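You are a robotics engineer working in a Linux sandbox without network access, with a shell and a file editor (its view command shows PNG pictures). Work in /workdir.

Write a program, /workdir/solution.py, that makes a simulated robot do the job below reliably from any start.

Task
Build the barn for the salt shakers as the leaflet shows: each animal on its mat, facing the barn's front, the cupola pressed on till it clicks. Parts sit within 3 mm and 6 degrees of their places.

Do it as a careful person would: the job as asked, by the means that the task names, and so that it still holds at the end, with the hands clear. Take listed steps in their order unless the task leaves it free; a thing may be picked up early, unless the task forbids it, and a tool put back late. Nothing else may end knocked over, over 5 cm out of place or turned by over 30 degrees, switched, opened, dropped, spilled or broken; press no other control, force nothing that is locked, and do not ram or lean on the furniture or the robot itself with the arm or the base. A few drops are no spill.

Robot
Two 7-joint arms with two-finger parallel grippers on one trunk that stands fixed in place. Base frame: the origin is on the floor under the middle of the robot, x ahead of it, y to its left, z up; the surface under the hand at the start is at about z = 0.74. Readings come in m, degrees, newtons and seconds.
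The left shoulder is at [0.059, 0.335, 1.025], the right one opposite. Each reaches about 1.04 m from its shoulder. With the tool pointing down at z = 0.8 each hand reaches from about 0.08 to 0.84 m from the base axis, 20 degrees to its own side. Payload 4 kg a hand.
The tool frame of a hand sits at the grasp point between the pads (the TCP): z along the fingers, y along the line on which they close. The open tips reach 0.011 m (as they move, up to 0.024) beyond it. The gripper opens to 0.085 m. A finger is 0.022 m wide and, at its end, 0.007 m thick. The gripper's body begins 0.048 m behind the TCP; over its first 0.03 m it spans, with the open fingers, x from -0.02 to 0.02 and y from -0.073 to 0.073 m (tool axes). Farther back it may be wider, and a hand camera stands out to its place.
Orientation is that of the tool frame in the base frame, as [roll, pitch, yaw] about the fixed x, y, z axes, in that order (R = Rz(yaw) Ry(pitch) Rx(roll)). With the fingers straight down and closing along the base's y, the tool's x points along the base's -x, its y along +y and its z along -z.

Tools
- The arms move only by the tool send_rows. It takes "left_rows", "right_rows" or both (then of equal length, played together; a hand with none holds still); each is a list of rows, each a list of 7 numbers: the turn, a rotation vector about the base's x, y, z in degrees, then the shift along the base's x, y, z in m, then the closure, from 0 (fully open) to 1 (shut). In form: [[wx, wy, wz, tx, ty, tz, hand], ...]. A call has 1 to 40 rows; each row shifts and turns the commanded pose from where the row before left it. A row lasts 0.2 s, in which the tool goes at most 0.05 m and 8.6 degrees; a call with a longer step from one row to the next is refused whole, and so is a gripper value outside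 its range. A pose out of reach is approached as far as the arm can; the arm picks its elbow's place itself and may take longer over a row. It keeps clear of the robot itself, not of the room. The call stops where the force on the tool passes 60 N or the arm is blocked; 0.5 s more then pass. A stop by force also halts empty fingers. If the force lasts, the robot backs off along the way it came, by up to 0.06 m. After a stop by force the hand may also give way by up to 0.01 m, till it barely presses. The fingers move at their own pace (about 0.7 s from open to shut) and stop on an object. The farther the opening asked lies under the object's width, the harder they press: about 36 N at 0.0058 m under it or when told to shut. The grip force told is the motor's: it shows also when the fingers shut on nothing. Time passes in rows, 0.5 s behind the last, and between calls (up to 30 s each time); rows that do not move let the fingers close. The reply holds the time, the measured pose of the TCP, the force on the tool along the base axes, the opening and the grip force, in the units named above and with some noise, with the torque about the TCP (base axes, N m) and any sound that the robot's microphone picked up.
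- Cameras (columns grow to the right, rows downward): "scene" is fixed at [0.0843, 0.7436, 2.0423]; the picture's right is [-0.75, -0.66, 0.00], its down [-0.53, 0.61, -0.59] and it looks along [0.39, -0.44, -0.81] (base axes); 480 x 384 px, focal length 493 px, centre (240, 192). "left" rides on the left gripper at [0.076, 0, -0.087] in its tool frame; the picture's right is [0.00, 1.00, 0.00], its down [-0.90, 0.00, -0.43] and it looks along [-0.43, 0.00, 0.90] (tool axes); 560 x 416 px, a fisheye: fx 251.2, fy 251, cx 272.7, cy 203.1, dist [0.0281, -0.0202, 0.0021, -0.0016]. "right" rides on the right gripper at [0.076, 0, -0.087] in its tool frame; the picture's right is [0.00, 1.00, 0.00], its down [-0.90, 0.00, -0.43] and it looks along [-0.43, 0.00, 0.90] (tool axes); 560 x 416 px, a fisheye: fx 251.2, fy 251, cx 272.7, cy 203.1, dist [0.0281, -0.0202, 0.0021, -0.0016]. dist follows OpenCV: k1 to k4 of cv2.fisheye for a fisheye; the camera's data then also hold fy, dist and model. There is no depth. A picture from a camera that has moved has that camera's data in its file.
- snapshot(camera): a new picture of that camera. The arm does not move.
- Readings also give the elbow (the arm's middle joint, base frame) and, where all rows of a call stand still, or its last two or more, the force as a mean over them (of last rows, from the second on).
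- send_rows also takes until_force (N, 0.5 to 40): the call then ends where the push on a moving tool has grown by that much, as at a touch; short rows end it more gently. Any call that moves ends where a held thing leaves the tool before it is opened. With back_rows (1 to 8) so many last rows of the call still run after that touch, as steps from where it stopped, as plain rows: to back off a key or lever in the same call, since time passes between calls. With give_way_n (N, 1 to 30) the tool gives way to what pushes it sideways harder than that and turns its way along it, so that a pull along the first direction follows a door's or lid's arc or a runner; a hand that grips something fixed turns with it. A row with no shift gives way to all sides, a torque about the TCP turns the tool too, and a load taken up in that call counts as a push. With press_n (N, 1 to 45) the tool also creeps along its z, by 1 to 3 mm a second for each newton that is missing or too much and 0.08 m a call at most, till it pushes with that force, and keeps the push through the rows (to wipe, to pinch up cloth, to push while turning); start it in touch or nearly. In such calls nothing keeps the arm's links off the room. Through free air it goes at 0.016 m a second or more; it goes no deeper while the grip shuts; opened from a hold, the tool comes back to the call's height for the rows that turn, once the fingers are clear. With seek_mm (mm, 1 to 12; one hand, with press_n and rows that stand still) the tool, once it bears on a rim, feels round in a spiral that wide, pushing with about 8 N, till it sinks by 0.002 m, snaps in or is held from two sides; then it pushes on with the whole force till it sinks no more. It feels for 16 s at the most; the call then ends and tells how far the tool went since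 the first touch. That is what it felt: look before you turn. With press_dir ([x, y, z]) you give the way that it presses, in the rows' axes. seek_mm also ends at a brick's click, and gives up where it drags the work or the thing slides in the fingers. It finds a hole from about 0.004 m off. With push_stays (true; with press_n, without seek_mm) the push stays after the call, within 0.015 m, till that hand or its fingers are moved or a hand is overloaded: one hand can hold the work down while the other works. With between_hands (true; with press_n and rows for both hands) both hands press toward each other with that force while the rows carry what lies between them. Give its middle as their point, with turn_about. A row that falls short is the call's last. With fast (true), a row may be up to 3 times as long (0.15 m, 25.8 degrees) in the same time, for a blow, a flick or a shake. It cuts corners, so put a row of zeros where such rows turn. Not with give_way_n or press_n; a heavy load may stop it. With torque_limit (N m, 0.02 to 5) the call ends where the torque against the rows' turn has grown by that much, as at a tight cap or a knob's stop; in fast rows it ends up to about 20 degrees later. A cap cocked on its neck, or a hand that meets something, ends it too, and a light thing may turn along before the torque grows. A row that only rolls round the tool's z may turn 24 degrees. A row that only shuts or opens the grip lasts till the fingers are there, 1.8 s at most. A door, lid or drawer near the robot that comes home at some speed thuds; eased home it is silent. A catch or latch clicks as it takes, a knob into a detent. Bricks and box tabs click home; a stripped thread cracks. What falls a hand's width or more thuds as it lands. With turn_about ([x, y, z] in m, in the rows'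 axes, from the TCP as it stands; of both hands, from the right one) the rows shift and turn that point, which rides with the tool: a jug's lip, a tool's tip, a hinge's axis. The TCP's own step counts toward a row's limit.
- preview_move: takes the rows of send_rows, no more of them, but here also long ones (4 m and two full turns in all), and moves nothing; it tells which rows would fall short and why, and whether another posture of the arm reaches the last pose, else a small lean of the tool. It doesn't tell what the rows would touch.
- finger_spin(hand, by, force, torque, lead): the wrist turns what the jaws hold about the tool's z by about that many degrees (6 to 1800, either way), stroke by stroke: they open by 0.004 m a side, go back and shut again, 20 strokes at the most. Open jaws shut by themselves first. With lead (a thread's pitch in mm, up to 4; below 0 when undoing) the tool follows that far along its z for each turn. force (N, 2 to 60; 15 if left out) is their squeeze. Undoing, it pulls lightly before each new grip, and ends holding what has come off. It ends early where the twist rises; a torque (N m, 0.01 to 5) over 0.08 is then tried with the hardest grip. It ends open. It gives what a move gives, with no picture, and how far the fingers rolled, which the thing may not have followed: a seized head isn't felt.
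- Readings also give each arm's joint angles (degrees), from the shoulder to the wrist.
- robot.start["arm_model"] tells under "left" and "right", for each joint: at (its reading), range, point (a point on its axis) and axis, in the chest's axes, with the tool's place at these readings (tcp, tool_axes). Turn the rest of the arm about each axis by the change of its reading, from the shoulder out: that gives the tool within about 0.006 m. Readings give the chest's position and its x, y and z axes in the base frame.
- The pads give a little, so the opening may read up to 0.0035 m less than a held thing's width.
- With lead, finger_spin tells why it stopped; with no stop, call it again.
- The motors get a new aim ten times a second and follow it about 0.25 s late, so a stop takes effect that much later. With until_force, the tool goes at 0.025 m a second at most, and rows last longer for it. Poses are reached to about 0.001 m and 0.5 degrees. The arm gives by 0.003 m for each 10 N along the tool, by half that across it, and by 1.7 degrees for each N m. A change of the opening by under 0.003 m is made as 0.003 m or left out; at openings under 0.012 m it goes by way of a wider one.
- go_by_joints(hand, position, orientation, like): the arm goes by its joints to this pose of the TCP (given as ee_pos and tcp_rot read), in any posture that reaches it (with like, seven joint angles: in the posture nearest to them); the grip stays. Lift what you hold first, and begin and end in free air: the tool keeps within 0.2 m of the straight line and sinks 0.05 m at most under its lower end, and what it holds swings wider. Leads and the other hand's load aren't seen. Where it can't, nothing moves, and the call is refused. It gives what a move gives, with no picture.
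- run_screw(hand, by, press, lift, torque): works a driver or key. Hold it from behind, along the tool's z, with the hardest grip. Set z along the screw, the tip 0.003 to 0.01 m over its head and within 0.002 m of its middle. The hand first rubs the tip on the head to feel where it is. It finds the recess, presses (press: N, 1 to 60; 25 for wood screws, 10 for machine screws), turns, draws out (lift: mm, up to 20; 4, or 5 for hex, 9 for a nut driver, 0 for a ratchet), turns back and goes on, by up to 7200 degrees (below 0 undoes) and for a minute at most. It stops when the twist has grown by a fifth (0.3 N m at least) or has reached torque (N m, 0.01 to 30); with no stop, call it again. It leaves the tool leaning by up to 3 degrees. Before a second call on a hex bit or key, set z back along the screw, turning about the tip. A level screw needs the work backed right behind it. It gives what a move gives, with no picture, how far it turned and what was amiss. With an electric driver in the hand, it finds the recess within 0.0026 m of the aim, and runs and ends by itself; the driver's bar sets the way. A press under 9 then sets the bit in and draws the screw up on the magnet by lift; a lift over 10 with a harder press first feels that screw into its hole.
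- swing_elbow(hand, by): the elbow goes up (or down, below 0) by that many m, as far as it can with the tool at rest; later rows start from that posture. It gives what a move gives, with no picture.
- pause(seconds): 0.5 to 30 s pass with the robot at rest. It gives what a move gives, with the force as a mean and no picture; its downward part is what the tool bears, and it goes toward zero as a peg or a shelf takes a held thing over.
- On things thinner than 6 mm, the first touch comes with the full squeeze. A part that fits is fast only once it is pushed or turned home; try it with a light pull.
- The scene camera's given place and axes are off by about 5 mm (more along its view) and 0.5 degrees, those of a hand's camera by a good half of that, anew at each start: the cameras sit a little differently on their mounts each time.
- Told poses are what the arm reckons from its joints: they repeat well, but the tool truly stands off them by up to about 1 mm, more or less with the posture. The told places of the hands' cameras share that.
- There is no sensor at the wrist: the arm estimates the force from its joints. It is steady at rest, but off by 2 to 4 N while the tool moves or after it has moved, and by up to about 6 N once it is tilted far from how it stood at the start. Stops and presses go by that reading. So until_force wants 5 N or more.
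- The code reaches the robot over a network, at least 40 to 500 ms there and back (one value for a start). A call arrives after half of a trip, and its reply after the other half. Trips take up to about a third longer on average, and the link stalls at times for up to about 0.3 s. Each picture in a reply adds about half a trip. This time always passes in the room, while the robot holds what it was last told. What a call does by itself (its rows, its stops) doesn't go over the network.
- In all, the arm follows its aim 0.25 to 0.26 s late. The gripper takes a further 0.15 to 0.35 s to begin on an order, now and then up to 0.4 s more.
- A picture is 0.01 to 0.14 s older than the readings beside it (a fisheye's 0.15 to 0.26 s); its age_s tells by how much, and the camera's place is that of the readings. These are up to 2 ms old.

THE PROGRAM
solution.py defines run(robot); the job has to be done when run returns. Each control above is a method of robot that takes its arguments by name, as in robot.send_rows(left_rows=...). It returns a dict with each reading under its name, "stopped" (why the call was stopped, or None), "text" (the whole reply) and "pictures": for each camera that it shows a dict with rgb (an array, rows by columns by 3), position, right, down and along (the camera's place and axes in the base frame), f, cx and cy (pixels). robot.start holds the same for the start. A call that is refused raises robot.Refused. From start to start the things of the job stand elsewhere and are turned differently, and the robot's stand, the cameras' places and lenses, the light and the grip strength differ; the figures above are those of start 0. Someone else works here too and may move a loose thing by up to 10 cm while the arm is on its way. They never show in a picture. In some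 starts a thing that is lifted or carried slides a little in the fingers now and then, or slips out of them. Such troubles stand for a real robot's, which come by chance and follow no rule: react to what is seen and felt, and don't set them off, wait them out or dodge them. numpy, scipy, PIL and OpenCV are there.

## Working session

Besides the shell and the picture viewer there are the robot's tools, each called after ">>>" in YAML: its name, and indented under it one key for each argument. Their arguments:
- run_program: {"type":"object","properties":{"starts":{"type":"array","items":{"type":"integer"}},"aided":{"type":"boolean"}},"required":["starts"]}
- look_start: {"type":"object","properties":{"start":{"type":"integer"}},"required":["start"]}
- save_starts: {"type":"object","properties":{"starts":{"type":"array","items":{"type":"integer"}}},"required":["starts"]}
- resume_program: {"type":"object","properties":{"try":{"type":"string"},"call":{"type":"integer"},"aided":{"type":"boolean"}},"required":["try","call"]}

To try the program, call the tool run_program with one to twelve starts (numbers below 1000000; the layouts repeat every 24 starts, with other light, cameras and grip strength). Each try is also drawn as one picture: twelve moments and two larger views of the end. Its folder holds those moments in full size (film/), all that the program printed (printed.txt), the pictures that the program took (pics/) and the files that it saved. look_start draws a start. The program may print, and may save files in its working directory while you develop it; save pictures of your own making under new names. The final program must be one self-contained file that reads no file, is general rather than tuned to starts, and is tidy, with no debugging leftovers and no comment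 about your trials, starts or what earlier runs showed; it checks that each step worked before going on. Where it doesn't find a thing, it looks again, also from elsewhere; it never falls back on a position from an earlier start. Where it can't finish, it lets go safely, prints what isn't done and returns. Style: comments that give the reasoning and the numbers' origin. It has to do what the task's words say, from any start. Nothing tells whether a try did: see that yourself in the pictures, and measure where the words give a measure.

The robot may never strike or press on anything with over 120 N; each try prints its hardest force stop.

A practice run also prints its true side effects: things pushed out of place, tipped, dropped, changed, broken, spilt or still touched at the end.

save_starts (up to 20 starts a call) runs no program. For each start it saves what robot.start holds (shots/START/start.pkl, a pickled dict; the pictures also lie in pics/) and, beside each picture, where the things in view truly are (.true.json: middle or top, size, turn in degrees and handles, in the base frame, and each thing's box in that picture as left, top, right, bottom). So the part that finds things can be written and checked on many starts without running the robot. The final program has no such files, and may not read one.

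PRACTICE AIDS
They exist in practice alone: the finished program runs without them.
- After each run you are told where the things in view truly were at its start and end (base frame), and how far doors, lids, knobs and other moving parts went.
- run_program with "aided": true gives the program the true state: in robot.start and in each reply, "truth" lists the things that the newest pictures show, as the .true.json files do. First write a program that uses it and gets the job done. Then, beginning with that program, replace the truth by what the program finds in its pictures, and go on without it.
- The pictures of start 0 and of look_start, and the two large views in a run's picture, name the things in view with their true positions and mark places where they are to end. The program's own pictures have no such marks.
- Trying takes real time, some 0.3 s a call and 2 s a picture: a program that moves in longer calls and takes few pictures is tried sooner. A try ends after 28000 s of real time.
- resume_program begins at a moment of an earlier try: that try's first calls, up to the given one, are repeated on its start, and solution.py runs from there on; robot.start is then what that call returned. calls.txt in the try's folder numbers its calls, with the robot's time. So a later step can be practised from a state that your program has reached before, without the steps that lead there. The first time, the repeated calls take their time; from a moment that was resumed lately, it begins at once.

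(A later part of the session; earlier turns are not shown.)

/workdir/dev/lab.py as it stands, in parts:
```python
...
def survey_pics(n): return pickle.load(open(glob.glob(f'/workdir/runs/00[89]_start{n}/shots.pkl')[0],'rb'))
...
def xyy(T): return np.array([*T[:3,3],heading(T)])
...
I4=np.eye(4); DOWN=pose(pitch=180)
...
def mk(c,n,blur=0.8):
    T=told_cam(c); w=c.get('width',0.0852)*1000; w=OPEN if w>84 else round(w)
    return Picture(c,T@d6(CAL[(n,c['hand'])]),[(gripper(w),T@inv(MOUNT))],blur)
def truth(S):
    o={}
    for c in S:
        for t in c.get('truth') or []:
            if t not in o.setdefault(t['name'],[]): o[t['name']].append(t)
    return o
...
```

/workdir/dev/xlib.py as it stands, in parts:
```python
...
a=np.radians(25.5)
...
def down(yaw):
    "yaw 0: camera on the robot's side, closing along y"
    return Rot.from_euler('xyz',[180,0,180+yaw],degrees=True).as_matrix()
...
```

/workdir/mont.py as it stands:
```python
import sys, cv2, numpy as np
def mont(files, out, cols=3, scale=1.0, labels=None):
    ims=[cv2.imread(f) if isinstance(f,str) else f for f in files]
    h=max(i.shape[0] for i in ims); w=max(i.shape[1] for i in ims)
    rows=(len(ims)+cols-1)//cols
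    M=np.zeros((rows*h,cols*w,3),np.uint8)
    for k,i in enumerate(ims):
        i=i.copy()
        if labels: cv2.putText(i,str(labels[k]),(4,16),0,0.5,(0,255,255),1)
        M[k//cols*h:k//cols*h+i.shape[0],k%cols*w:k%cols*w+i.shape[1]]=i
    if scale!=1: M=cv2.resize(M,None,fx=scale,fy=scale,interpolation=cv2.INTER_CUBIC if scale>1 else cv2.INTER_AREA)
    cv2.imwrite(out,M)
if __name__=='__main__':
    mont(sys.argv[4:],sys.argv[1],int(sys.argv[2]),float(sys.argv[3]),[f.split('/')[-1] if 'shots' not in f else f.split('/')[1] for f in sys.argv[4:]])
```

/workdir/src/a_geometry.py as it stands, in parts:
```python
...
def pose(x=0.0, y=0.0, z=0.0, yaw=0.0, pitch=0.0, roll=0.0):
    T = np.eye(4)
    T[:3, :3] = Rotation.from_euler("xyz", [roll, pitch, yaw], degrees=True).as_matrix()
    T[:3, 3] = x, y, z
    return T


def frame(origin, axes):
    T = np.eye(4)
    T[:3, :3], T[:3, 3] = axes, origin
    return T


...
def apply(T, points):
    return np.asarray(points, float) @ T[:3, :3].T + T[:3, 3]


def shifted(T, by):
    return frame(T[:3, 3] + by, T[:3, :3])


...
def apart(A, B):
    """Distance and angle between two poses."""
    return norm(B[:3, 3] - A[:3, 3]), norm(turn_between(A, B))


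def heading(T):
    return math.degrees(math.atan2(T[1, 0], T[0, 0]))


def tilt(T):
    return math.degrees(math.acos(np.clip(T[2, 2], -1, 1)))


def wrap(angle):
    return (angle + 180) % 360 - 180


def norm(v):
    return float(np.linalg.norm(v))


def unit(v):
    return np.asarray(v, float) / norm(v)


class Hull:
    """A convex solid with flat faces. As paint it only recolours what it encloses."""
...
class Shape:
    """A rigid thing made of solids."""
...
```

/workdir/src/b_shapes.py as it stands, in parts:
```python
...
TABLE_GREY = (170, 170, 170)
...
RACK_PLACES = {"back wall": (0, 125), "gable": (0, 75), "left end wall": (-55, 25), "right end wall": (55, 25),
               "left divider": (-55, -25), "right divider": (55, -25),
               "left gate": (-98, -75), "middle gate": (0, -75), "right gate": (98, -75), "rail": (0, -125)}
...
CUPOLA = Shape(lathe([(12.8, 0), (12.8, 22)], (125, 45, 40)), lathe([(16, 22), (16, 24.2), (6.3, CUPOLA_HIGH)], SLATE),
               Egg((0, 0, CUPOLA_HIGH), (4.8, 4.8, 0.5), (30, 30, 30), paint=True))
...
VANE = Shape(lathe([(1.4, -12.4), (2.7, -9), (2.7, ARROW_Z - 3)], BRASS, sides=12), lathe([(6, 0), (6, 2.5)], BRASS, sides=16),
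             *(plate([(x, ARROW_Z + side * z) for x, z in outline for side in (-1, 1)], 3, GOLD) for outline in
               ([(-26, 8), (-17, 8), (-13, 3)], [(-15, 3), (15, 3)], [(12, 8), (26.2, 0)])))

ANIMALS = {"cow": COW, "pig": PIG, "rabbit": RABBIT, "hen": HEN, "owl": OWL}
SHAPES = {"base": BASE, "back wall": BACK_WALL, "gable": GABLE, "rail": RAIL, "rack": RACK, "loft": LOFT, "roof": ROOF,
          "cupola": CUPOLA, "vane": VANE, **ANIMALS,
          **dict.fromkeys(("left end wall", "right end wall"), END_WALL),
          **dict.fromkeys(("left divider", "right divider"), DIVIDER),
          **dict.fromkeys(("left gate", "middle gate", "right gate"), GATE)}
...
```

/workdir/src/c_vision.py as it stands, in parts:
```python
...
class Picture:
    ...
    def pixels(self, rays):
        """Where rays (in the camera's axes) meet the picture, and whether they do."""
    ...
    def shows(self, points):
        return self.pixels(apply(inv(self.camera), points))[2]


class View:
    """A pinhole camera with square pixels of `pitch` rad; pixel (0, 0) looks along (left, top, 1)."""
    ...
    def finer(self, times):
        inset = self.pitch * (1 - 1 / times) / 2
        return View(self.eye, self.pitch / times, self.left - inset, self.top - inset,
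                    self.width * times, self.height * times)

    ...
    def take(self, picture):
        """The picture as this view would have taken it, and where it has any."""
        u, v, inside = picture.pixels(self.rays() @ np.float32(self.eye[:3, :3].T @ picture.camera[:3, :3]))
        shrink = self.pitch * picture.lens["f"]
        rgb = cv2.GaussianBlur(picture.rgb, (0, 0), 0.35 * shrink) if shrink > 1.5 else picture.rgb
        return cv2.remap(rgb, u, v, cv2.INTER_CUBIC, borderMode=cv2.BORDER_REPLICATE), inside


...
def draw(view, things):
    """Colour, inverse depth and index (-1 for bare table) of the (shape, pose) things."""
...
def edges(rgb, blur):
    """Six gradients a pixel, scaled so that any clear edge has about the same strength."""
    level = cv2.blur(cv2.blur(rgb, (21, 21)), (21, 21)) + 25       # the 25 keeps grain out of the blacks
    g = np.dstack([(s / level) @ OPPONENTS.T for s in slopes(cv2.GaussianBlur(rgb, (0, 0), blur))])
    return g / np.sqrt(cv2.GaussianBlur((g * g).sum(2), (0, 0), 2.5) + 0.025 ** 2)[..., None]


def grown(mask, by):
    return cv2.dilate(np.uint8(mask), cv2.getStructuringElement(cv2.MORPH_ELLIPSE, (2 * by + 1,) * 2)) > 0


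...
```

View /workdir/v/a.png

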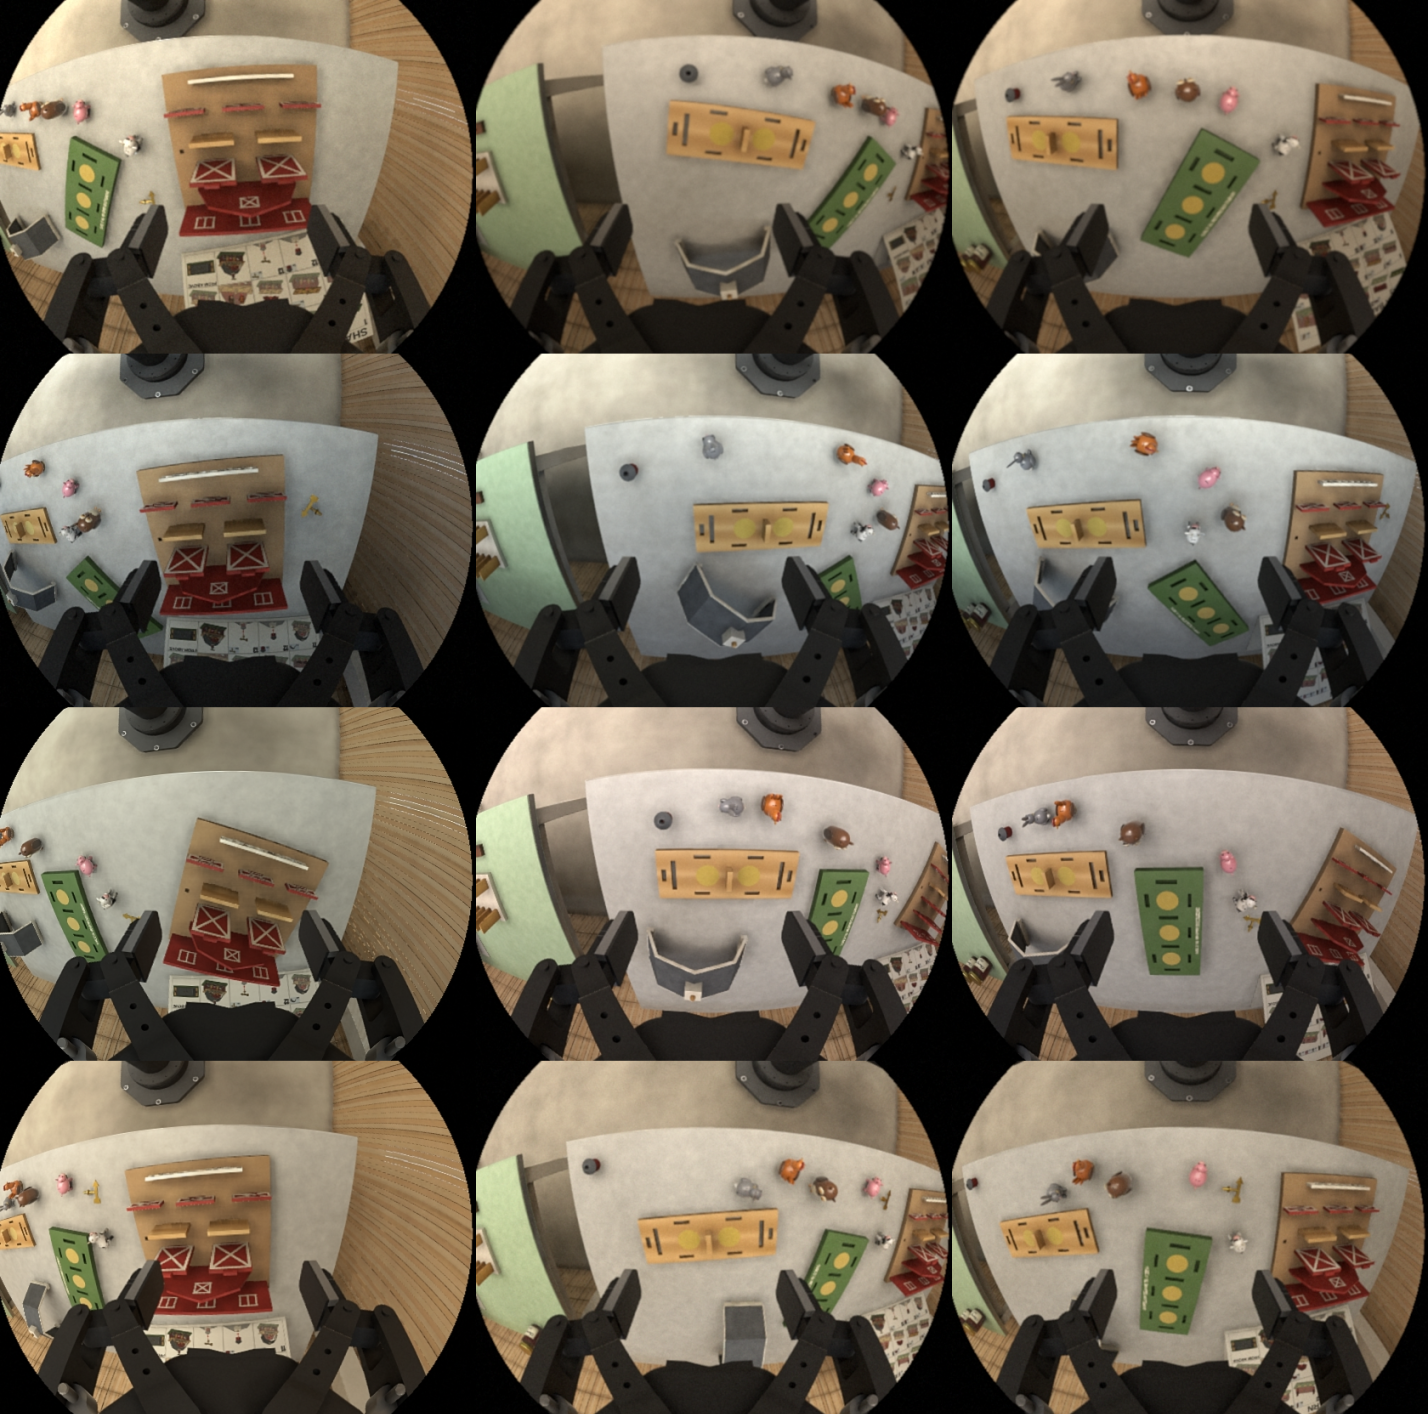

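```bash
cd /workdir && cat > src/d_search.py <<'EOF'


# ----------------------------------------------------------------------------
# Search: slide drawings of a thing over a picture that has been bent into a
# view straight down. Such a view changes slowly with the thing's distance from
# the point under the camera and not at all with its bearing, so one set of
# drawings serves a whole ring of tiles.
# ----------------------------------------------------------------------------

TILE = 80       # px; a drawing takes the middle half, which leaves half a tile to slide over


def overhead(origin, drop, grain, ahead, size):
    """A view straight down with pixels of `grain` mm at `drop` below, centred `ahead` along x."""
    half = grain * (size - 1) / 2
    return View(frame(origin, np.diag([1, -1, -1])), grain / drop, (ahead - half) / drop, -half / drop, size, size)


def spectrum(edge_image, weight):
    return fft.rfft2(np.dstack([edge_image, weight]).transpose(2, 0, 1))


@functools.lru_cache(maxsize=40)
def drawings(shape, rest, drop, grain, ahead, turns):
    """Spectra of the edges of a shape at rest, turned step by step, `ahead` of a camera."""
    rest = np.reshape(rest, (4, 4))
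    view = overhead((0, 0, drop), drop, grain, ahead, TILE).finer(2)
    spectra = []
    for yaw in np.arange(turns) * 360 / turns:
        colour, _, owner = draw(view, [(shape, pose(ahead, yaw=yaw) @ rest)])
        e = edges(cv2.resize(colour, (TILE, TILE), interpolation=cv2.INTER_AREA), 1.1)
        spectra.append(spectrum(e / norm(e), np.float32(grown(owner[::2, ::2] >= 0, 2))).conj())
    return np.array(spectra)


def unexplained(picture, view, known):
    """The picture's edges in a view, less those that the known things account for."""
    rgb, inside = view.take(picture)
    colour, _, owner = draw(view, known + picture.riders)
    seen, drawn = edges(rgb, 1.0), edges(colour, 1.2)
    both, drawn2 = (cv2.GaussianBlur((e * drawn).sum(2), (0, 0), 1.5) for e in (seen, drawn))
    seen -= np.clip(both / (drawn2 + 0.02), 0, 1.5)[..., None] * drawn
    return seen * ~grown(~inside | (owner >= len(known)), 2)[..., None]


def sightings(shape, rest, picture, known, centre, reach):
    """(score, pose) of the best match in each tile of a picture within reach of a centre."""
    middle = apply(rest, shape.middle)
    level = shifted(rest, -middle)
    grain = max(2.2, shape.radius / 20)
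    turns = 24 if shape.radius < 60 else 40
    span = grain * TILE / 2
    origin = picture.camera[:3, 3]
    drop = origin[2] - middle[2]
    if drop < 60:
        return []
    rings = int(1.4 * drop / span + 1.5)          # out to where the table is seen at 35 degrees
    size = (rings + 1) * TILE
    seen = unexplained(picture, overhead(origin, drop, grain, 0, size), known)
    shifts = np.arange(-TILE // 4, TILE // 4 + 1)
    found = []
    for ring in range(rings):
        bearings = math.ceil(2 * math.pi * (ring + 0.3)) if ring else 1
        for bearing in np.arange(bearings) * 360 / bearings:
            tile = pose(*origin[:2], middle[2], bearing) @ pose(ring * span)
            if norm(tile[:2, 3] - centre[:2]) > reach + 0.7 * span or not picture.shows(tile[:3, 3]):
                continue
            turn = tile[:2, :2].T          # the picture's rows run against y
            start = (size - 1) / 2 + turn @ (np.array([ring * TILE / 2, 0]) - (TILE - 1) / 2)
            x, y = (cv2.warpAffine(seen[..., k:k + 3], np.c_[turn, start], (TILE, TILE), flags=cv2.INTER_LINEAR | cv2.WARP_INVERSE_MAP)
                    for k in (0, 3))
            e = np.dstack([turn[0, 0] * x + turn[1, 0] * y, turn[0, 1] * x + turn[1, 1] * y]).astype(np.float32)
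            product = spectrum(e, (e * e).sum(2)) * drawings(
                shape, tuple(level.ravel()), 1.2 ** round(math.log(drop, 1.2)), grain, ring * span, turns)
            both, energy = (fft.irfft2(p)[:, shifts][:, :, shifts] for p in (product[:, :6].sum(1), product[:, 6]))
            score = both / np.sqrt(np.abs(energy) + 20)
            step, row, column = np.unravel_index(score.argmax(), score.shape)
            T = tile @ pose(grain * shifts[column], -grain * shifts[row], yaw=step * 360 / turns) @ level
            if norm(T[:2, 3] - centre[:2]) < reach:
                found.append((float(score.max()), T))
    return found


def candidates(shape, rests, pictures, known, centre, reach):
    """Likely poses, best first: a sighting counts more where other pictures agree with it."""
    found = [(score, index, T) for rest in rests for index, picture in enumerate(pictures)
             for score, T in sightings(shape, rest, picture, known, centre, reach)]
    found = sorted(found, key=lambda f: -f[0])[:60]
    close = max(12, shape.radius / 6)

    def backing(index, T):
        return max((s for s, i, U in found if i != index and norm(U[:3, 3] - T[:3, 3]) < close), default=0)
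    kept = []
    for _, _, T in sorted(found, key=lambda f: -f[0] - 0.5 * backing(*f[1:])):
        if not any(np.all(np.less(apart(T, U), (close, 25))) for U in kept):
            kept.append(T)
    return kept
EOF
cat > t2.py <<'EOF'
exec(open('dev/lab.py').read())
FULL=Shape(*RACK.solids)
REST={'base':pose(z=760),'loft':pose(z=750),'roof':pose(z=750),'vane':pose(z=746.2,roll=100),**{k:pose(z=740) for k in ('cow','pig','rabbit','hen','owl','cupola')}}
TN={'base':'barn base','loft':'loft floor','roof':'barn roof','vane':'weather vane','cow':'farm cow shaker','pig':'farm pig shaker','rabbit':'farm rabbit shaker'}
for n in map(int,sys.argv[1:]):
    S=survey_pics(n); pics=[mk(c,n) for c in S[:7]]; TR=truth(S); known=[]
    for name in REST:
        t0=time.time(); C=candidates(SHAPES[name],[REST[name]],pics,known,np.array([600,0]),800); t1=time.time()
        F=[fit([(SHAPES[name],I4)],T,pics,known,levels=(3,1.7)) for T in C[:3]]; f=max(F,key=lambda f:f.score)
        t=TR.get(TN.get(name),[None])[0]
        print(n,name,'%.1f %.1f s'%(t1-t0,time.time()-t1),xyy(f.pose),[round(f.score,2) for f in F],t and (t['centre'],t['yaw']))
        known.append((SHAPES[name],f.pose))
EOF
time python t2.py 0
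```

```text
0 base 1.1 0.7 s [677.87  -2.5  760.   152.37] [np.float32(0.9), np.float32(0.7), np.float32(0.43)] ([0.679, -0.002, 0.75], 152.0)
0 loft 1.0 0.5 s [ 531.89 -289.91  750.     83.27] [np.float32(0.85), np.float32(0.41), np.float32(0.41)] ([0.532, -0.29, 0.76], 83.0)
0 roof 0.6 0.4 s [ 809.14 -312.52  750.     98.58] [np.float32(0.69), np.float32(0.69), np.float32(0.24)] ([0.811, -0.313, 0.819], 100.0)
0 vane 5.1 0.2 s [ 679.49  160.26  746.2  -177.43] [np.float32(0.8), np.float32(0.3), np.float32(0.29)] ([0.679, 0.168, 0.745], -178.0)
0 cow 4.5 0.2 s [ 543.18  164.08  740.   -115.02] [np.float32(0.66), np.float32(0.4), np.float32(0.38)] ([0.539, 0.167, 0.77], -115.0)
0 pig 4.6 0.1 s [ 466.24   52.6   740.   -102.61] [np.float32(0.75), np.float32(0.7), np.float32(0.64)] ([0.463, 0.053, 0.759], -105.0)
0 rabbit 3.3 0.1 s [ 418.37 -237.22  740.   -157.21] [np.float32(0.83), np.float32(0.74), np.float32(0.58)] None
0 hen 3.3 0.2 s [437.57 -99.13 740.   -77.07] [np.float32(0.86), np.float32(0.56), np.float32(0.62)] None
0 owl 3.5 0.2 s [447.74 -19.3  740.   -79.37] [np.float32(0.88), np.float32(0.81), np.float32(0.64)] None
0 cupola 5.2 0.1 s [ 419.52 -385.2   740.     -3.12] [np.float32(0.95), np.float32(0.95), np.float32(0.62)] None
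real	0m35.295s
user	0m34.735s
sys	0m0.720s
```

```bash
cd /workdir && cat > t2.py <<'EOF'
exec(open('dev/lab.py').read())
S=survey_pics(2); print([(c['tag'],c['hand']) for c in S]); print(truth(S).keys())
ims=[c['rgb'][...,::-1].copy() for c in S[5:9]]
sc=cv2.imread('shots/2/pics/000_scene.png'); ims.append(sc)
S=survey_pics(20); ims.append(S[5]['rgb'][...,::-1].copy())
mont(ims,'v/a.png',3,1)
EOF
python t2.py; cat dev/x5.py; cat shots/2/pics/000_scene.true.json | head -c 600
```

```text
[('L0', 'left'), ('R0', 'right'), ('R1', 'right'), ('R2', 'right'), ('R3', 'right'), ('L1', 'left'), ('L2', 'left'), ('leaf', 'left'), ('leaf', 'left')]
dict_keys(['barn base', 'back wall', 'end wall', 'stall divider', 'stall gate', 'barn gable', 'loft rail', 'loft floor', 'barn roof', 'farm cow shaker', 'farm pig shaker', 'farm rabbit shaker', 'weather vane'])
def run(robot):
    x=Y(robot)
    tr={}
    def snap(h,tag):
        d=x.snap(h,tag)
        for t in d['truth'] or []: tr[t['name']]=t
    x.go('left',[0.50,0.36,1.04],0,0,rest=3)
    x.go('right',[0.50,-0.36,1.04],0,0,rest=3)
    snap('left','L0'); snap('right','R0')
    x.go('right',[0.68,-0.33,1.05],0,15,rest=4); snap('right','R1')
    x.go('right',[0.66,-0.03,1.05],0,20,rest=4); snap('right','R2')
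    x.go('right',[0.50,-0.03,1.04],0,0,rest=4); snap('right','R3')
    x.go('right',[0.45,-0.38,1.04],0,0)
    x.go('left',[0.64,0.28,1.07],0,15,rest=4); snap('left','L1')
    x.go('left',[0.52,0.12,1.04],0,0,rest=4); snap('left','L2')
    if 'back wall' in tr:
        t=tr['back wall']; c=np.array(t['centre']); a=t['yaw']+90
        f=np.array([np.cos(np.radians(a)),np.sin(np.radians(a)),0]); l=np.array([-f[1],f[0],0])
        a=max(a,-15)
        for k in (-0.08,0.02):
            p=c-0.03*f+k*l; p[2]=1.0
            x.go('left',p,a,45,rest=3); snap('left','leaf')
    x.save()
{"time_s": 0.0, "things": [{"name": "barn base", "centre": [0.797, -0.108, 0.75], "size": [0.296, 0.132, 0.02], "yaw": -37.0, "tilt": 0, "foot_top_z": [0.74, 0.76], "box": [228, 169, 339, 215]}, {"name": "back wall", "centre": [0.677, 0.271, 0.796], "size": [0.257, 0.008, 0.099], "yaw": -91.0, "tilt": 0, "foot_top_z": [0.746, 0.845], "box": [194, 96, 217, 155]}, {"name": "end wall", "centre": [0.578, 0.328, 0.8], "size": [0.072, 0.008, 0.109], "yaw": -91.0, "tilt": 0, "foot_top_z": [0.746, 0.855], "box": [169, 104, 177, 137]}, {"name": "end wall", "centre": [0.575, 0.218, 0.8], "size": [0.072,
```

View /workdir/v/a.png

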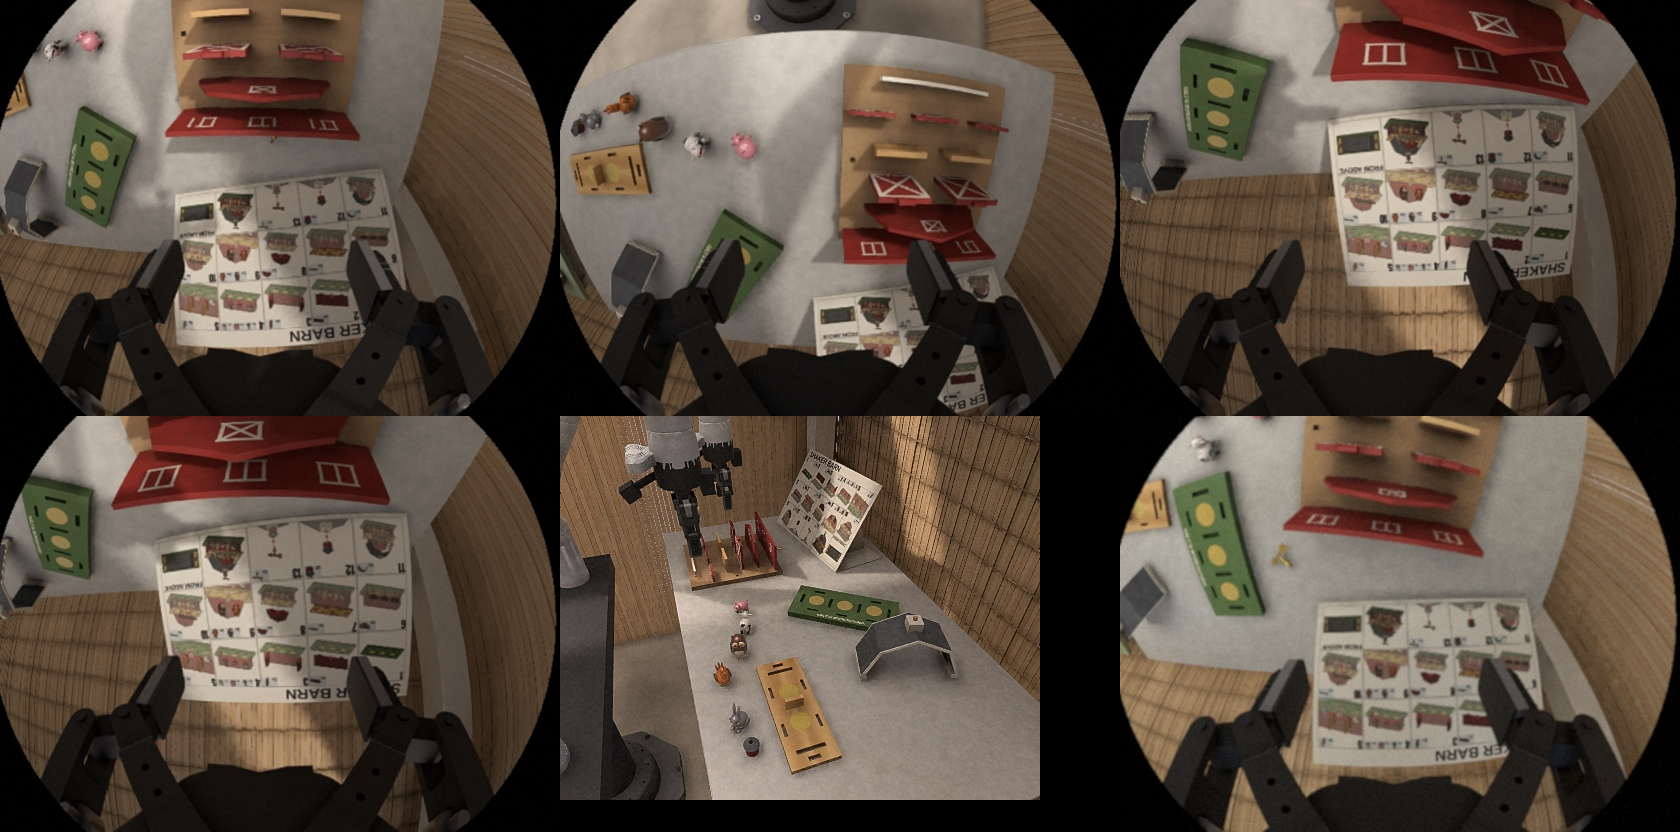

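```bash
cd /workdir && cat >> dev/lab.py <<'EOF'
def pix_ray(p,u,v):
    L=p.lens; x=(u+.5-L['cx'])/L['f']; y=(v+.5-L['cy'])/L['fy']; td=math.hypot(x,y); t=td
    for _ in range(8): t=td/np.polyval([*L['dist'][::-1],1],t*t)
    return p.camera[:3,:3]@[math.sin(t)*x/td,math.sin(t)*y/td,math.cos(t)]
def triang(obs):
    A=np.zeros((3,3)); b=np.zeros(3)
    for p,u,v in obs: d=pix_ray(p,u,v); P=np.eye(3)-np.outer(d,d); A+=P; b+=P@p.camera[:3,3]
    return np.linalg.solve(A,b)
def planar(p,T,w,h,res=0.25,step=10):
    "picture of the x-z plane of T"
    u=(np.arange(int(w/res))+.5)*res-w/2; v=h-(np.arange(int(h/res))+.5)*res
    P=np.dstack(np.broadcast_arrays(u[None],0*u[None],v[:,None])); U,V,ins=p.pixels(apply(inv(p.camera)@T,P))
    im=np.uint8(np.clip(255*(np.maximum(cv2.remap(p.rgb,U,V,cv2.INTER_CUBIC),0)/255)**.8,0,255))[...,::-1].copy()
    for x in range(-int(w/2/step)*step,int(w/2)+1,step):
        for z in range(0,h,step): cv2.drawMarker(im,(int((x+w/2)/res),int((h-z)/res)),(255,255,0),cv2.MARKER_CROSS,5 if x%50 or z%50 else 13,1)
    return im
EOF
cat > t2.py <<'EOF'
exec(open('dev/lab.py').read())
S=survey_pics(2); a,b,c=[mk(S[i],2) for i in (5,7,8)]
BR=triang([(a,175,196),(b,209,122),(c,155,124)]); BL=triang([(a,383,169),(b,456,107),(c,410,99)]); TR=triang([(a,177,345),(b,229,286),(c,182,283)]); TL=triang([(b,449,274),(c,409,278)])
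print(BR,BL,TR,TL,norm(BR-BL),norm(TR-BR))
x=unit(BR-BL); z=unit(TR-BR); z=unit(z-x*(x@z)); T=frame((BR+BL)/2,np.c_[x,np.cross(z,x),z]); print(xyy(T),tilt(T))
cv2.imwrite('v/a.png',planar(b,T,440,330,0.4))
EOF
python t2.py
```

```text
[861.98  84.11 746.01] [789.53 502.92 748.56] [1013.16  109.5  1006.95] [ 962.34  543.44 1006.55] 425.0373334279976 302.63340287969106
[825.75 293.51 747.28 -80.19] 30.436254948257265
```

View /workdir/v/a.png

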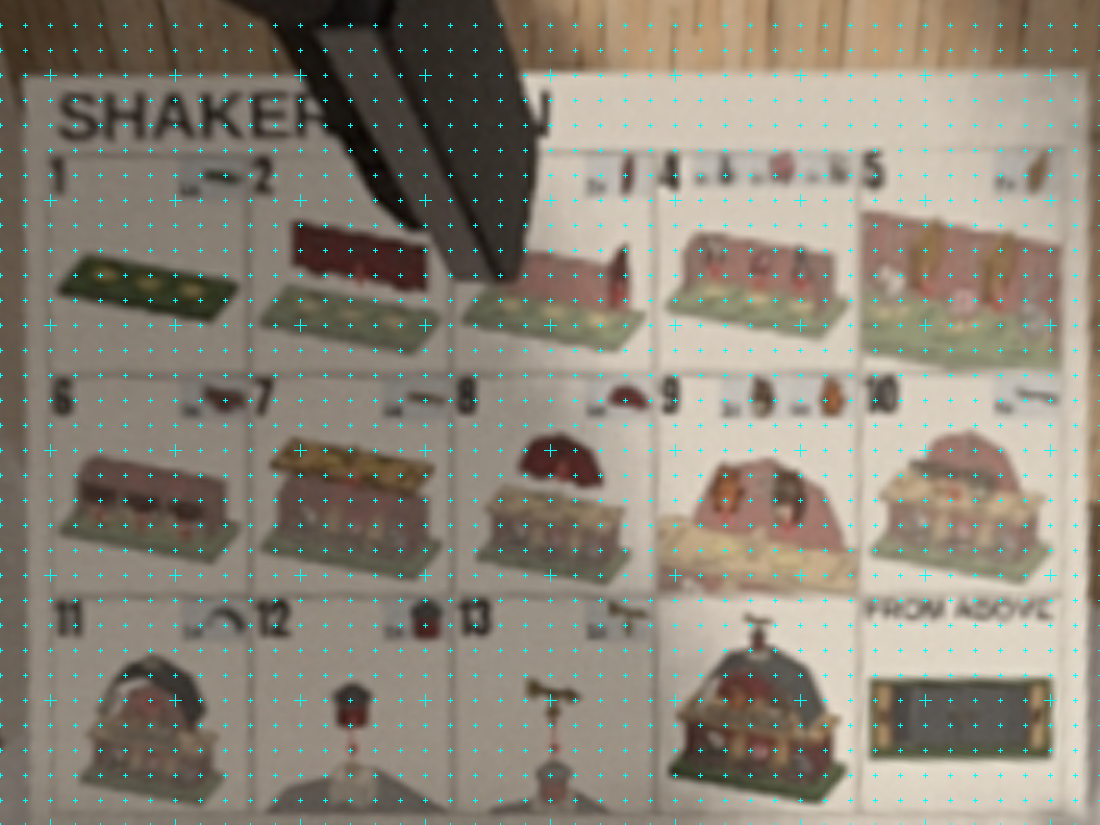

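```bash
cd /workdir && python - <<'EOF'
s=open('src/b_shapes.py').read()
a=s.index('ANIMALS = {')
s=s[:a].rstrip()+'''


def leaflet(high):
    """The leaflet up to a height, with its sheet in the plane y = 0 and its pictures as blots."""
    blots = [(-163, 215, 35, 11), (-79, 228, 28, 12), (-82, 202, 35, 11), (0, 210, 34, 18), (81, 216, 32, 19), (163, 214, 40, 28),
             (-162, 126, 32, 19), (-81, 127, 34, 25), (0, 124, 28, 27), (81, 118, 38, 25), (163, 126, 32, 28),
             (-161, 38, 25, 29), (-81, 48, 7, 9), (-80, 12, 34, 10), (0, 10, 22, 10), (81, 38, 32, 30), (163, 43, 41, 18)]
    stand = Hull([(x, y, z) for x in (-170, 170) for y, z in ((3, 0), (3, high), (0.43 * high, 0.25 * high))], TABLE_GREY)
    return Shape(box(424, (0, 3), (0, high), (235, 228, 215)), stand,
                 *(Egg((x, 0, z), (rx, 1, rz), (125, 105, 88), paint=True) for x, z, rx, rz in blots))


'''+s[a:]
s=s.replace('"cupola": CUPOLA, "vane": VANE,','"cupola": CUPOLA, "vane": VANE, "leaflet": leaflet(300),')
open('src/b_shapes.py','w').write(s)
s=open('src/d_search.py').read()
a=s.index('@functools.lru_cache(maxsize=40)'); b=s.index('def unexplained')
s=s[:a]+s[b:]
a=s.index('def sightings')
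s=s[:a]+'''class Pattern:
    """The looks of a group of (shape, pose) parts in one way of resting on the table."""

    def __init__(self, parts, rest):
        corners = np.concatenate([apply(rest @ place, shape.corners) for shape, place in parts])
        self.middle = (corners.min(0) + corners.max(0)) / 2
        self.radius = norm(np.ptp(corners, axis=0)) / 2
        self.parts, self.centred = parts, shifted(rest, -self.middle)
        self.grain = max(2.2, self.radius / 20)
        self.turns = 24 if self.radius < 60 else 40
        self.drawings = functools.lru_cache(maxsize=12)(self.spectra)

    def spectra(self, drop, ahead):
        """Spectra of the group's edges and outline, turned step by step, `ahead` of a camera."""
        view = overhead((0, 0, drop), drop, self.grain, ahead, TILE).finer(2)
        spectra = []
        for yaw in np.arange(self.turns) * 360 / self.turns:
            T = pose(ahead, yaw=yaw) @ self.centred
            colour, _, owner = draw(view, [(shape, T @ place) for shape, place in self.parts])
            e = edges(cv2.resize(colour, (TILE, TILE), interpolation=cv2.INTER_AREA), 1.1)
            spectra.append(spectrum(e / norm(e), np.float32(grown(owner[::2, ::2] >= 0, 2))).conj())
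        return np.array(spectra)

    def sightings(self, picture, known, centre, reach):
        """(score, pose) of the best match in each tile of a picture within reach of a centre."""
        origin = picture.camera[:3, 3]
        drop, span = origin[2] - self.middle[2], self.grain * TILE / 2
        if drop < 60:
            return []
        # Look out to where the table is seen at 35 degrees.
        rings = int(min(1.4 * drop, norm(centre[:2] - origin[:2]) + reach) / span + 1.5)
        size = (rings + 1) * TILE
        seen = unexplained(picture, overhead(origin, drop, self.grain, 0, size), known)
        shifts = np.arange(-TILE // 4, TILE // 4 + 1)
        found = []
        for ring in range(rings):
            bearings = math.ceil(2 * math.pi * (ring + 0.3)) if ring else 1
            for bearing in np.arange(bearings) * 360 / bearings:
                tile = pose(*origin[:2], self.middle[2], bearing) @ pose(ring * span)
                if norm(tile[:2, 3] - centre[:2]) > reach + 0.7 * span or not picture.shows(tile[:3, 3]):
                    continue
                turn = tile[:2, :2].T          # the picture's rows run against y
                start = (size - 1) / 2 + turn @ (np.array([ring * TILE / 2, 0]) - (TILE - 1) / 2)
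                across, down = (cv2.warpAffine(seen[..., k:k + 3], np.c_[turn, start], (TILE, TILE),
                                               flags=cv2.INTER_LINEAR | cv2.WARP_INVERSE_MAP) for k in (0, 3))
                e = np.dstack([a * across + b * down for a, b in np.float32(turn.T)])
                product = spectrum(e, (e * e).sum(2)) * self.drawings(1.2 ** round(math.log(drop, 1.2)), ring * span)
                both, energy = (fft.irfft2(p)[:, shifts][:, :, shifts] for p in (product[:, :6].sum(1), product[:, 6]))
                score = both / np.sqrt(np.abs(energy) + 20)
                step, row, column = np.unravel_index(score.argmax(), score.shape)
                T = tile @ pose(self.grain * shifts[column], -self.grain * shifts[row], yaw=step * 360 / self.turns)
                if norm(T[:2, 3] - centre[:2]) < reach:
                    found.append((float(score.max()), T @ self.centred))
        return found


def candidates(parts, rests, pictures, known, centre, reach):
    """Likely poses, best first: a sighting counts more where another picture agrees with it."""
    found = []
    for rest in rests:
        pattern = Pattern(parts, rest)
        found += [(score, index, T) for index, picture in enumerate(pictures)
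                  for score, T in pattern.sightings(picture, known, centre, reach)]
    found = sorted(found, key=lambda f: -f[0])[:60]
    close = max(12, pattern.radius / 6)

    def backing(index, T):
        return max((s for s, i, U in found if i != index and norm(U[:3, 3] - T[:3, 3]) < close), default=0)
    kept = []
    for _, _, T in sorted(found, key=lambda f: -f[0] - 0.5 * backing(*f[1:])):
        if not any(np.all(np.less(apart(T, U), (close, 25))) for U in kept):
            kept.append(T)
    return kept
'''
open('src/d_search.py','w').write(s)
EOF
cat > dev/survey_test.py <<'EOF'
exec(open('dev/lab.py').read())
REST={'rack':pose(z=756),'base':pose(z=760),'loft':pose(z=750),'roof':pose(z=750),'leaflet':pose(z=746,roll=-30),**{k:pose(z=740) for k in ('owl','hen','pig','cupola','rabbit','cow')},'vane':pose(z=746.2,roll=100)}
TN={'base':'barn base','loft':'loft floor','roof':'barn roof','vane':'weather vane','cow':'farm cow shaker','pig':'farm pig shaker','rabbit':'farm rabbit shaker'}
P={k:[(SHAPES[k],I4)] for k in REST}; P['rack']+=[(SHAPES[k],pose(*v)) for k,v in RACK_PLACES.items()]
for n in map(int,sys.argv[1:]):
    S=survey_pics(n); pics=[mk(c,n) for c in S[:7]]; TR=truth(S); known=[]; out={}; line=[]; t0=time.time()
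    for name in REST:
        C=candidates([(leaflet(150),I4)] if name=='leaflet' else P[name],[REST[name]],pics,known,np.array([600,0]),800)
        F=[fit(P[name],T,pics,known,levels=(6,3,1.7) if name in('rack','leaflet') else (3,1.7)) for T in C[:4]]; f=max(F,key=lambda f:f.score)
        f2=max([g.score for g in F if apart(g.pose,f.pose)[0]>15],default=0)
        t=TR.get(TN.get(name),[None])[0]; e=''
        if t:
            c=apply(f.pose,{'cow':(0,-4.6,0),'pig':(0,-4,0),'rabbit':(0,-3,0),'vane':(0,0,8)}.get(name,(0,0,0)))
            e=' e%.0f/%.0f'%(norm(c[:2]-np.array(t['centre'][:2])*1000),(wrap(2*(heading(f.pose)-t['yaw']))/2 if name in('loft','roof') else wrap(heading(f.pose)-t['yaw'])))
        line.append('%s %d:%.2f|%.2f%s'%(name,F.index(f),f.score,f2,e)); out[name]=f.pose
        known+=[(s,f.pose@q) for s,q in P[name]]
    print(n,'%.0fs'%(time.time()-t0),'; '.join(line),flush=True); pickle.dump(out,open(f'dev/layouts/{n}.pkl','wb'))
EOF
mkdir -p dev/layouts; (python dev/survey_test.py 0 2 4 6 8 10 > v/f1.log 2>&1 &  python dev/survey_test.py 1 3 5 7 9 11 > v/f2.log 2>&1; wait); cat v/f1.log v/f2.log
```

```text
0 45s rack 2:0.89|0.40; base 0:0.90|0.43 e1/0; loft 0:0.85|0.41 e0/0; roof 0:0.69|0.12 e2/-1; leaflet 3:0.50|0.18; owl 0:0.84|0.49; hen 0:0.88|0.49; pig 0:0.79|0.00 e1/2; cupola 0:0.95|0.62; rabbit 0:0.83|0.67; cow 0:0.69|0.00 e1/-0; vane 3:0.93|0.80 e600/170
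2 45s rack 0:0.86|0.17; base 0:0.92|0.52 e2/0; loft 0:0.85|0.41 e3/-0; roof 1:0.81|0.28 e2/-0; leaflet 3:0.68|0.50; owl 0:0.88|0.59; hen 0:0.88|0.42; pig 0:0.75|0.43 e2/-1; cupola 2:0.91|0.66; rabbit 0:0.80|0.71 e2/0; cow 0:0.69|0.38 e1/-1; vane 3:0.43|0.42 e282/-13
4 46s rack 1:0.88|0.36; base 0:0.92|0.58 e1/-0; loft 0:0.87|0.45 e1/-0; roof 0:0.77|0.29 e1/-0; leaflet 3:0.34|0.34; owl 0:0.88|0.64; hen 0:0.90|0.48; pig 0:0.77|0.36 e1/-0; cupola 0:0.95|0.66; rabbit 0:0.86|0.64; cow 0:0.71|0.45 e3/-3; vane 0:0.79|0.53 e0/2
6 46s rack 1:0.88|0.20; base 0:0.92|0.62 e1/-0; loft 0:0.85|0.39 e1/1; roof 2:0.63|0.23 e3/-0; leaflet 0:0.70|0.20; owl 0:0.89|0.53; hen 0:0.90|0.00; pig 0:0.78|0.33 e0/-3; cupola 0:0.89|0.60; rabbit 0:0.82|0.73; cow 0:0.74|-0.09 e1/-3; vane 0:0.89|0.83 e0/1
1 46s rack 0:0.85|0.21; base 0:0.93|0.56 e1/0; loft 0:0.87|0.42 e0/-0; roof 0:0.65|0.27 e1/-0; leaflet 2:0.47|0.24; owl 0:0.88|0.58; hen 0:0.90|0.50; pig 0:0.82|0.49 e0/1; cupola 0:0.95|0.55; rabbit 0:0.80|0.78; cow 0:0.77|0.55 e2/1; vane 3:0.84|0.79 e609/-98
3 43s rack 0:0.86|0.39; base 0:0.92|0.58 e0/0; loft 0:0.86|0.43 e1/0; roof 2:0.75|0.20 e1/-1; leaflet 3:0.18|0.16; owl 0:0.87|0.43; hen 0:0.84|0.46; pig 0:0.80|0.52 e1/-0; cupola 1:0.95|0.61; rabbit 0:0.81|0.79; cow 0:0.66|0.40 e1/-3; vane 0:0.81|0.55 e2/0
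5 47s rack 0:0.91|0.17; base 0:0.92|0.55 e2/-0; loft 0:0.86|0.42 e1/0; roof 0:0.72|0.26 e1/-0; leaflet 3:0.73|0.22; owl 0:0.90|0.65; hen 0:0.92|0.50; pig 0:0.84|0.39 e1/-1; cupola 0:0.96|0.59; rabbit 0:0.86|0.64; cow 0:0.78|0.45 e1/-1; vane 0:0.93|0.84 e1/1
7 45s rack 3:0.89|0.38; base 0:0.92|0.62 e1/1; loft 0:0.85|0.51 e2/1; roof 2:0.80|0.00 e0/-0; leaflet 0:0.71|0.21; owl 0:0.82|0.47; hen 0:0.90|0.47; pig 0:0.81|0.74 e1/-0; cupola 1:0.95|0.55; rabbit 0:0.83|0.77; cow 0:0.75|0.40 e1/-0; vane 3:0.88|0.79 e381/173
9 47s rack 0:0.91|0.07; base 0:0.92|0.60 e1/-0; loft 0:0.86|0.41 e1/-0; roof 3:0.69|0.34 e0/-1; leaflet 0:0.72|0.52; owl 1:0.89|0.51; hen 0:0.85|0.41; pig 0:0.78|0.40 e0/2; cupola 0:0.97|0.56; rabbit 0:0.84|0.76; cow 0:0.67|0.45 e2/-5; vane 0:0.88|0.61 e1/0
11 47s rack 0:0.90|0.14; base 0:0.91|0.62 e1/0; loft 0:0.85|0.50 e2/0; roof 1:0.82|0.00 e1/-0; leaflet 1:0.68|0.25; owl 0:0.90|0.50; hen 0:0.88|0.00; pig 0:0.79|0.52 e0/3; cupola 2:0.95|0.40; rabbit 0:0.80|0.29; cow 0:0.79|0.45 e2/-1; vane 0:0.67|0.45 e1/1
```

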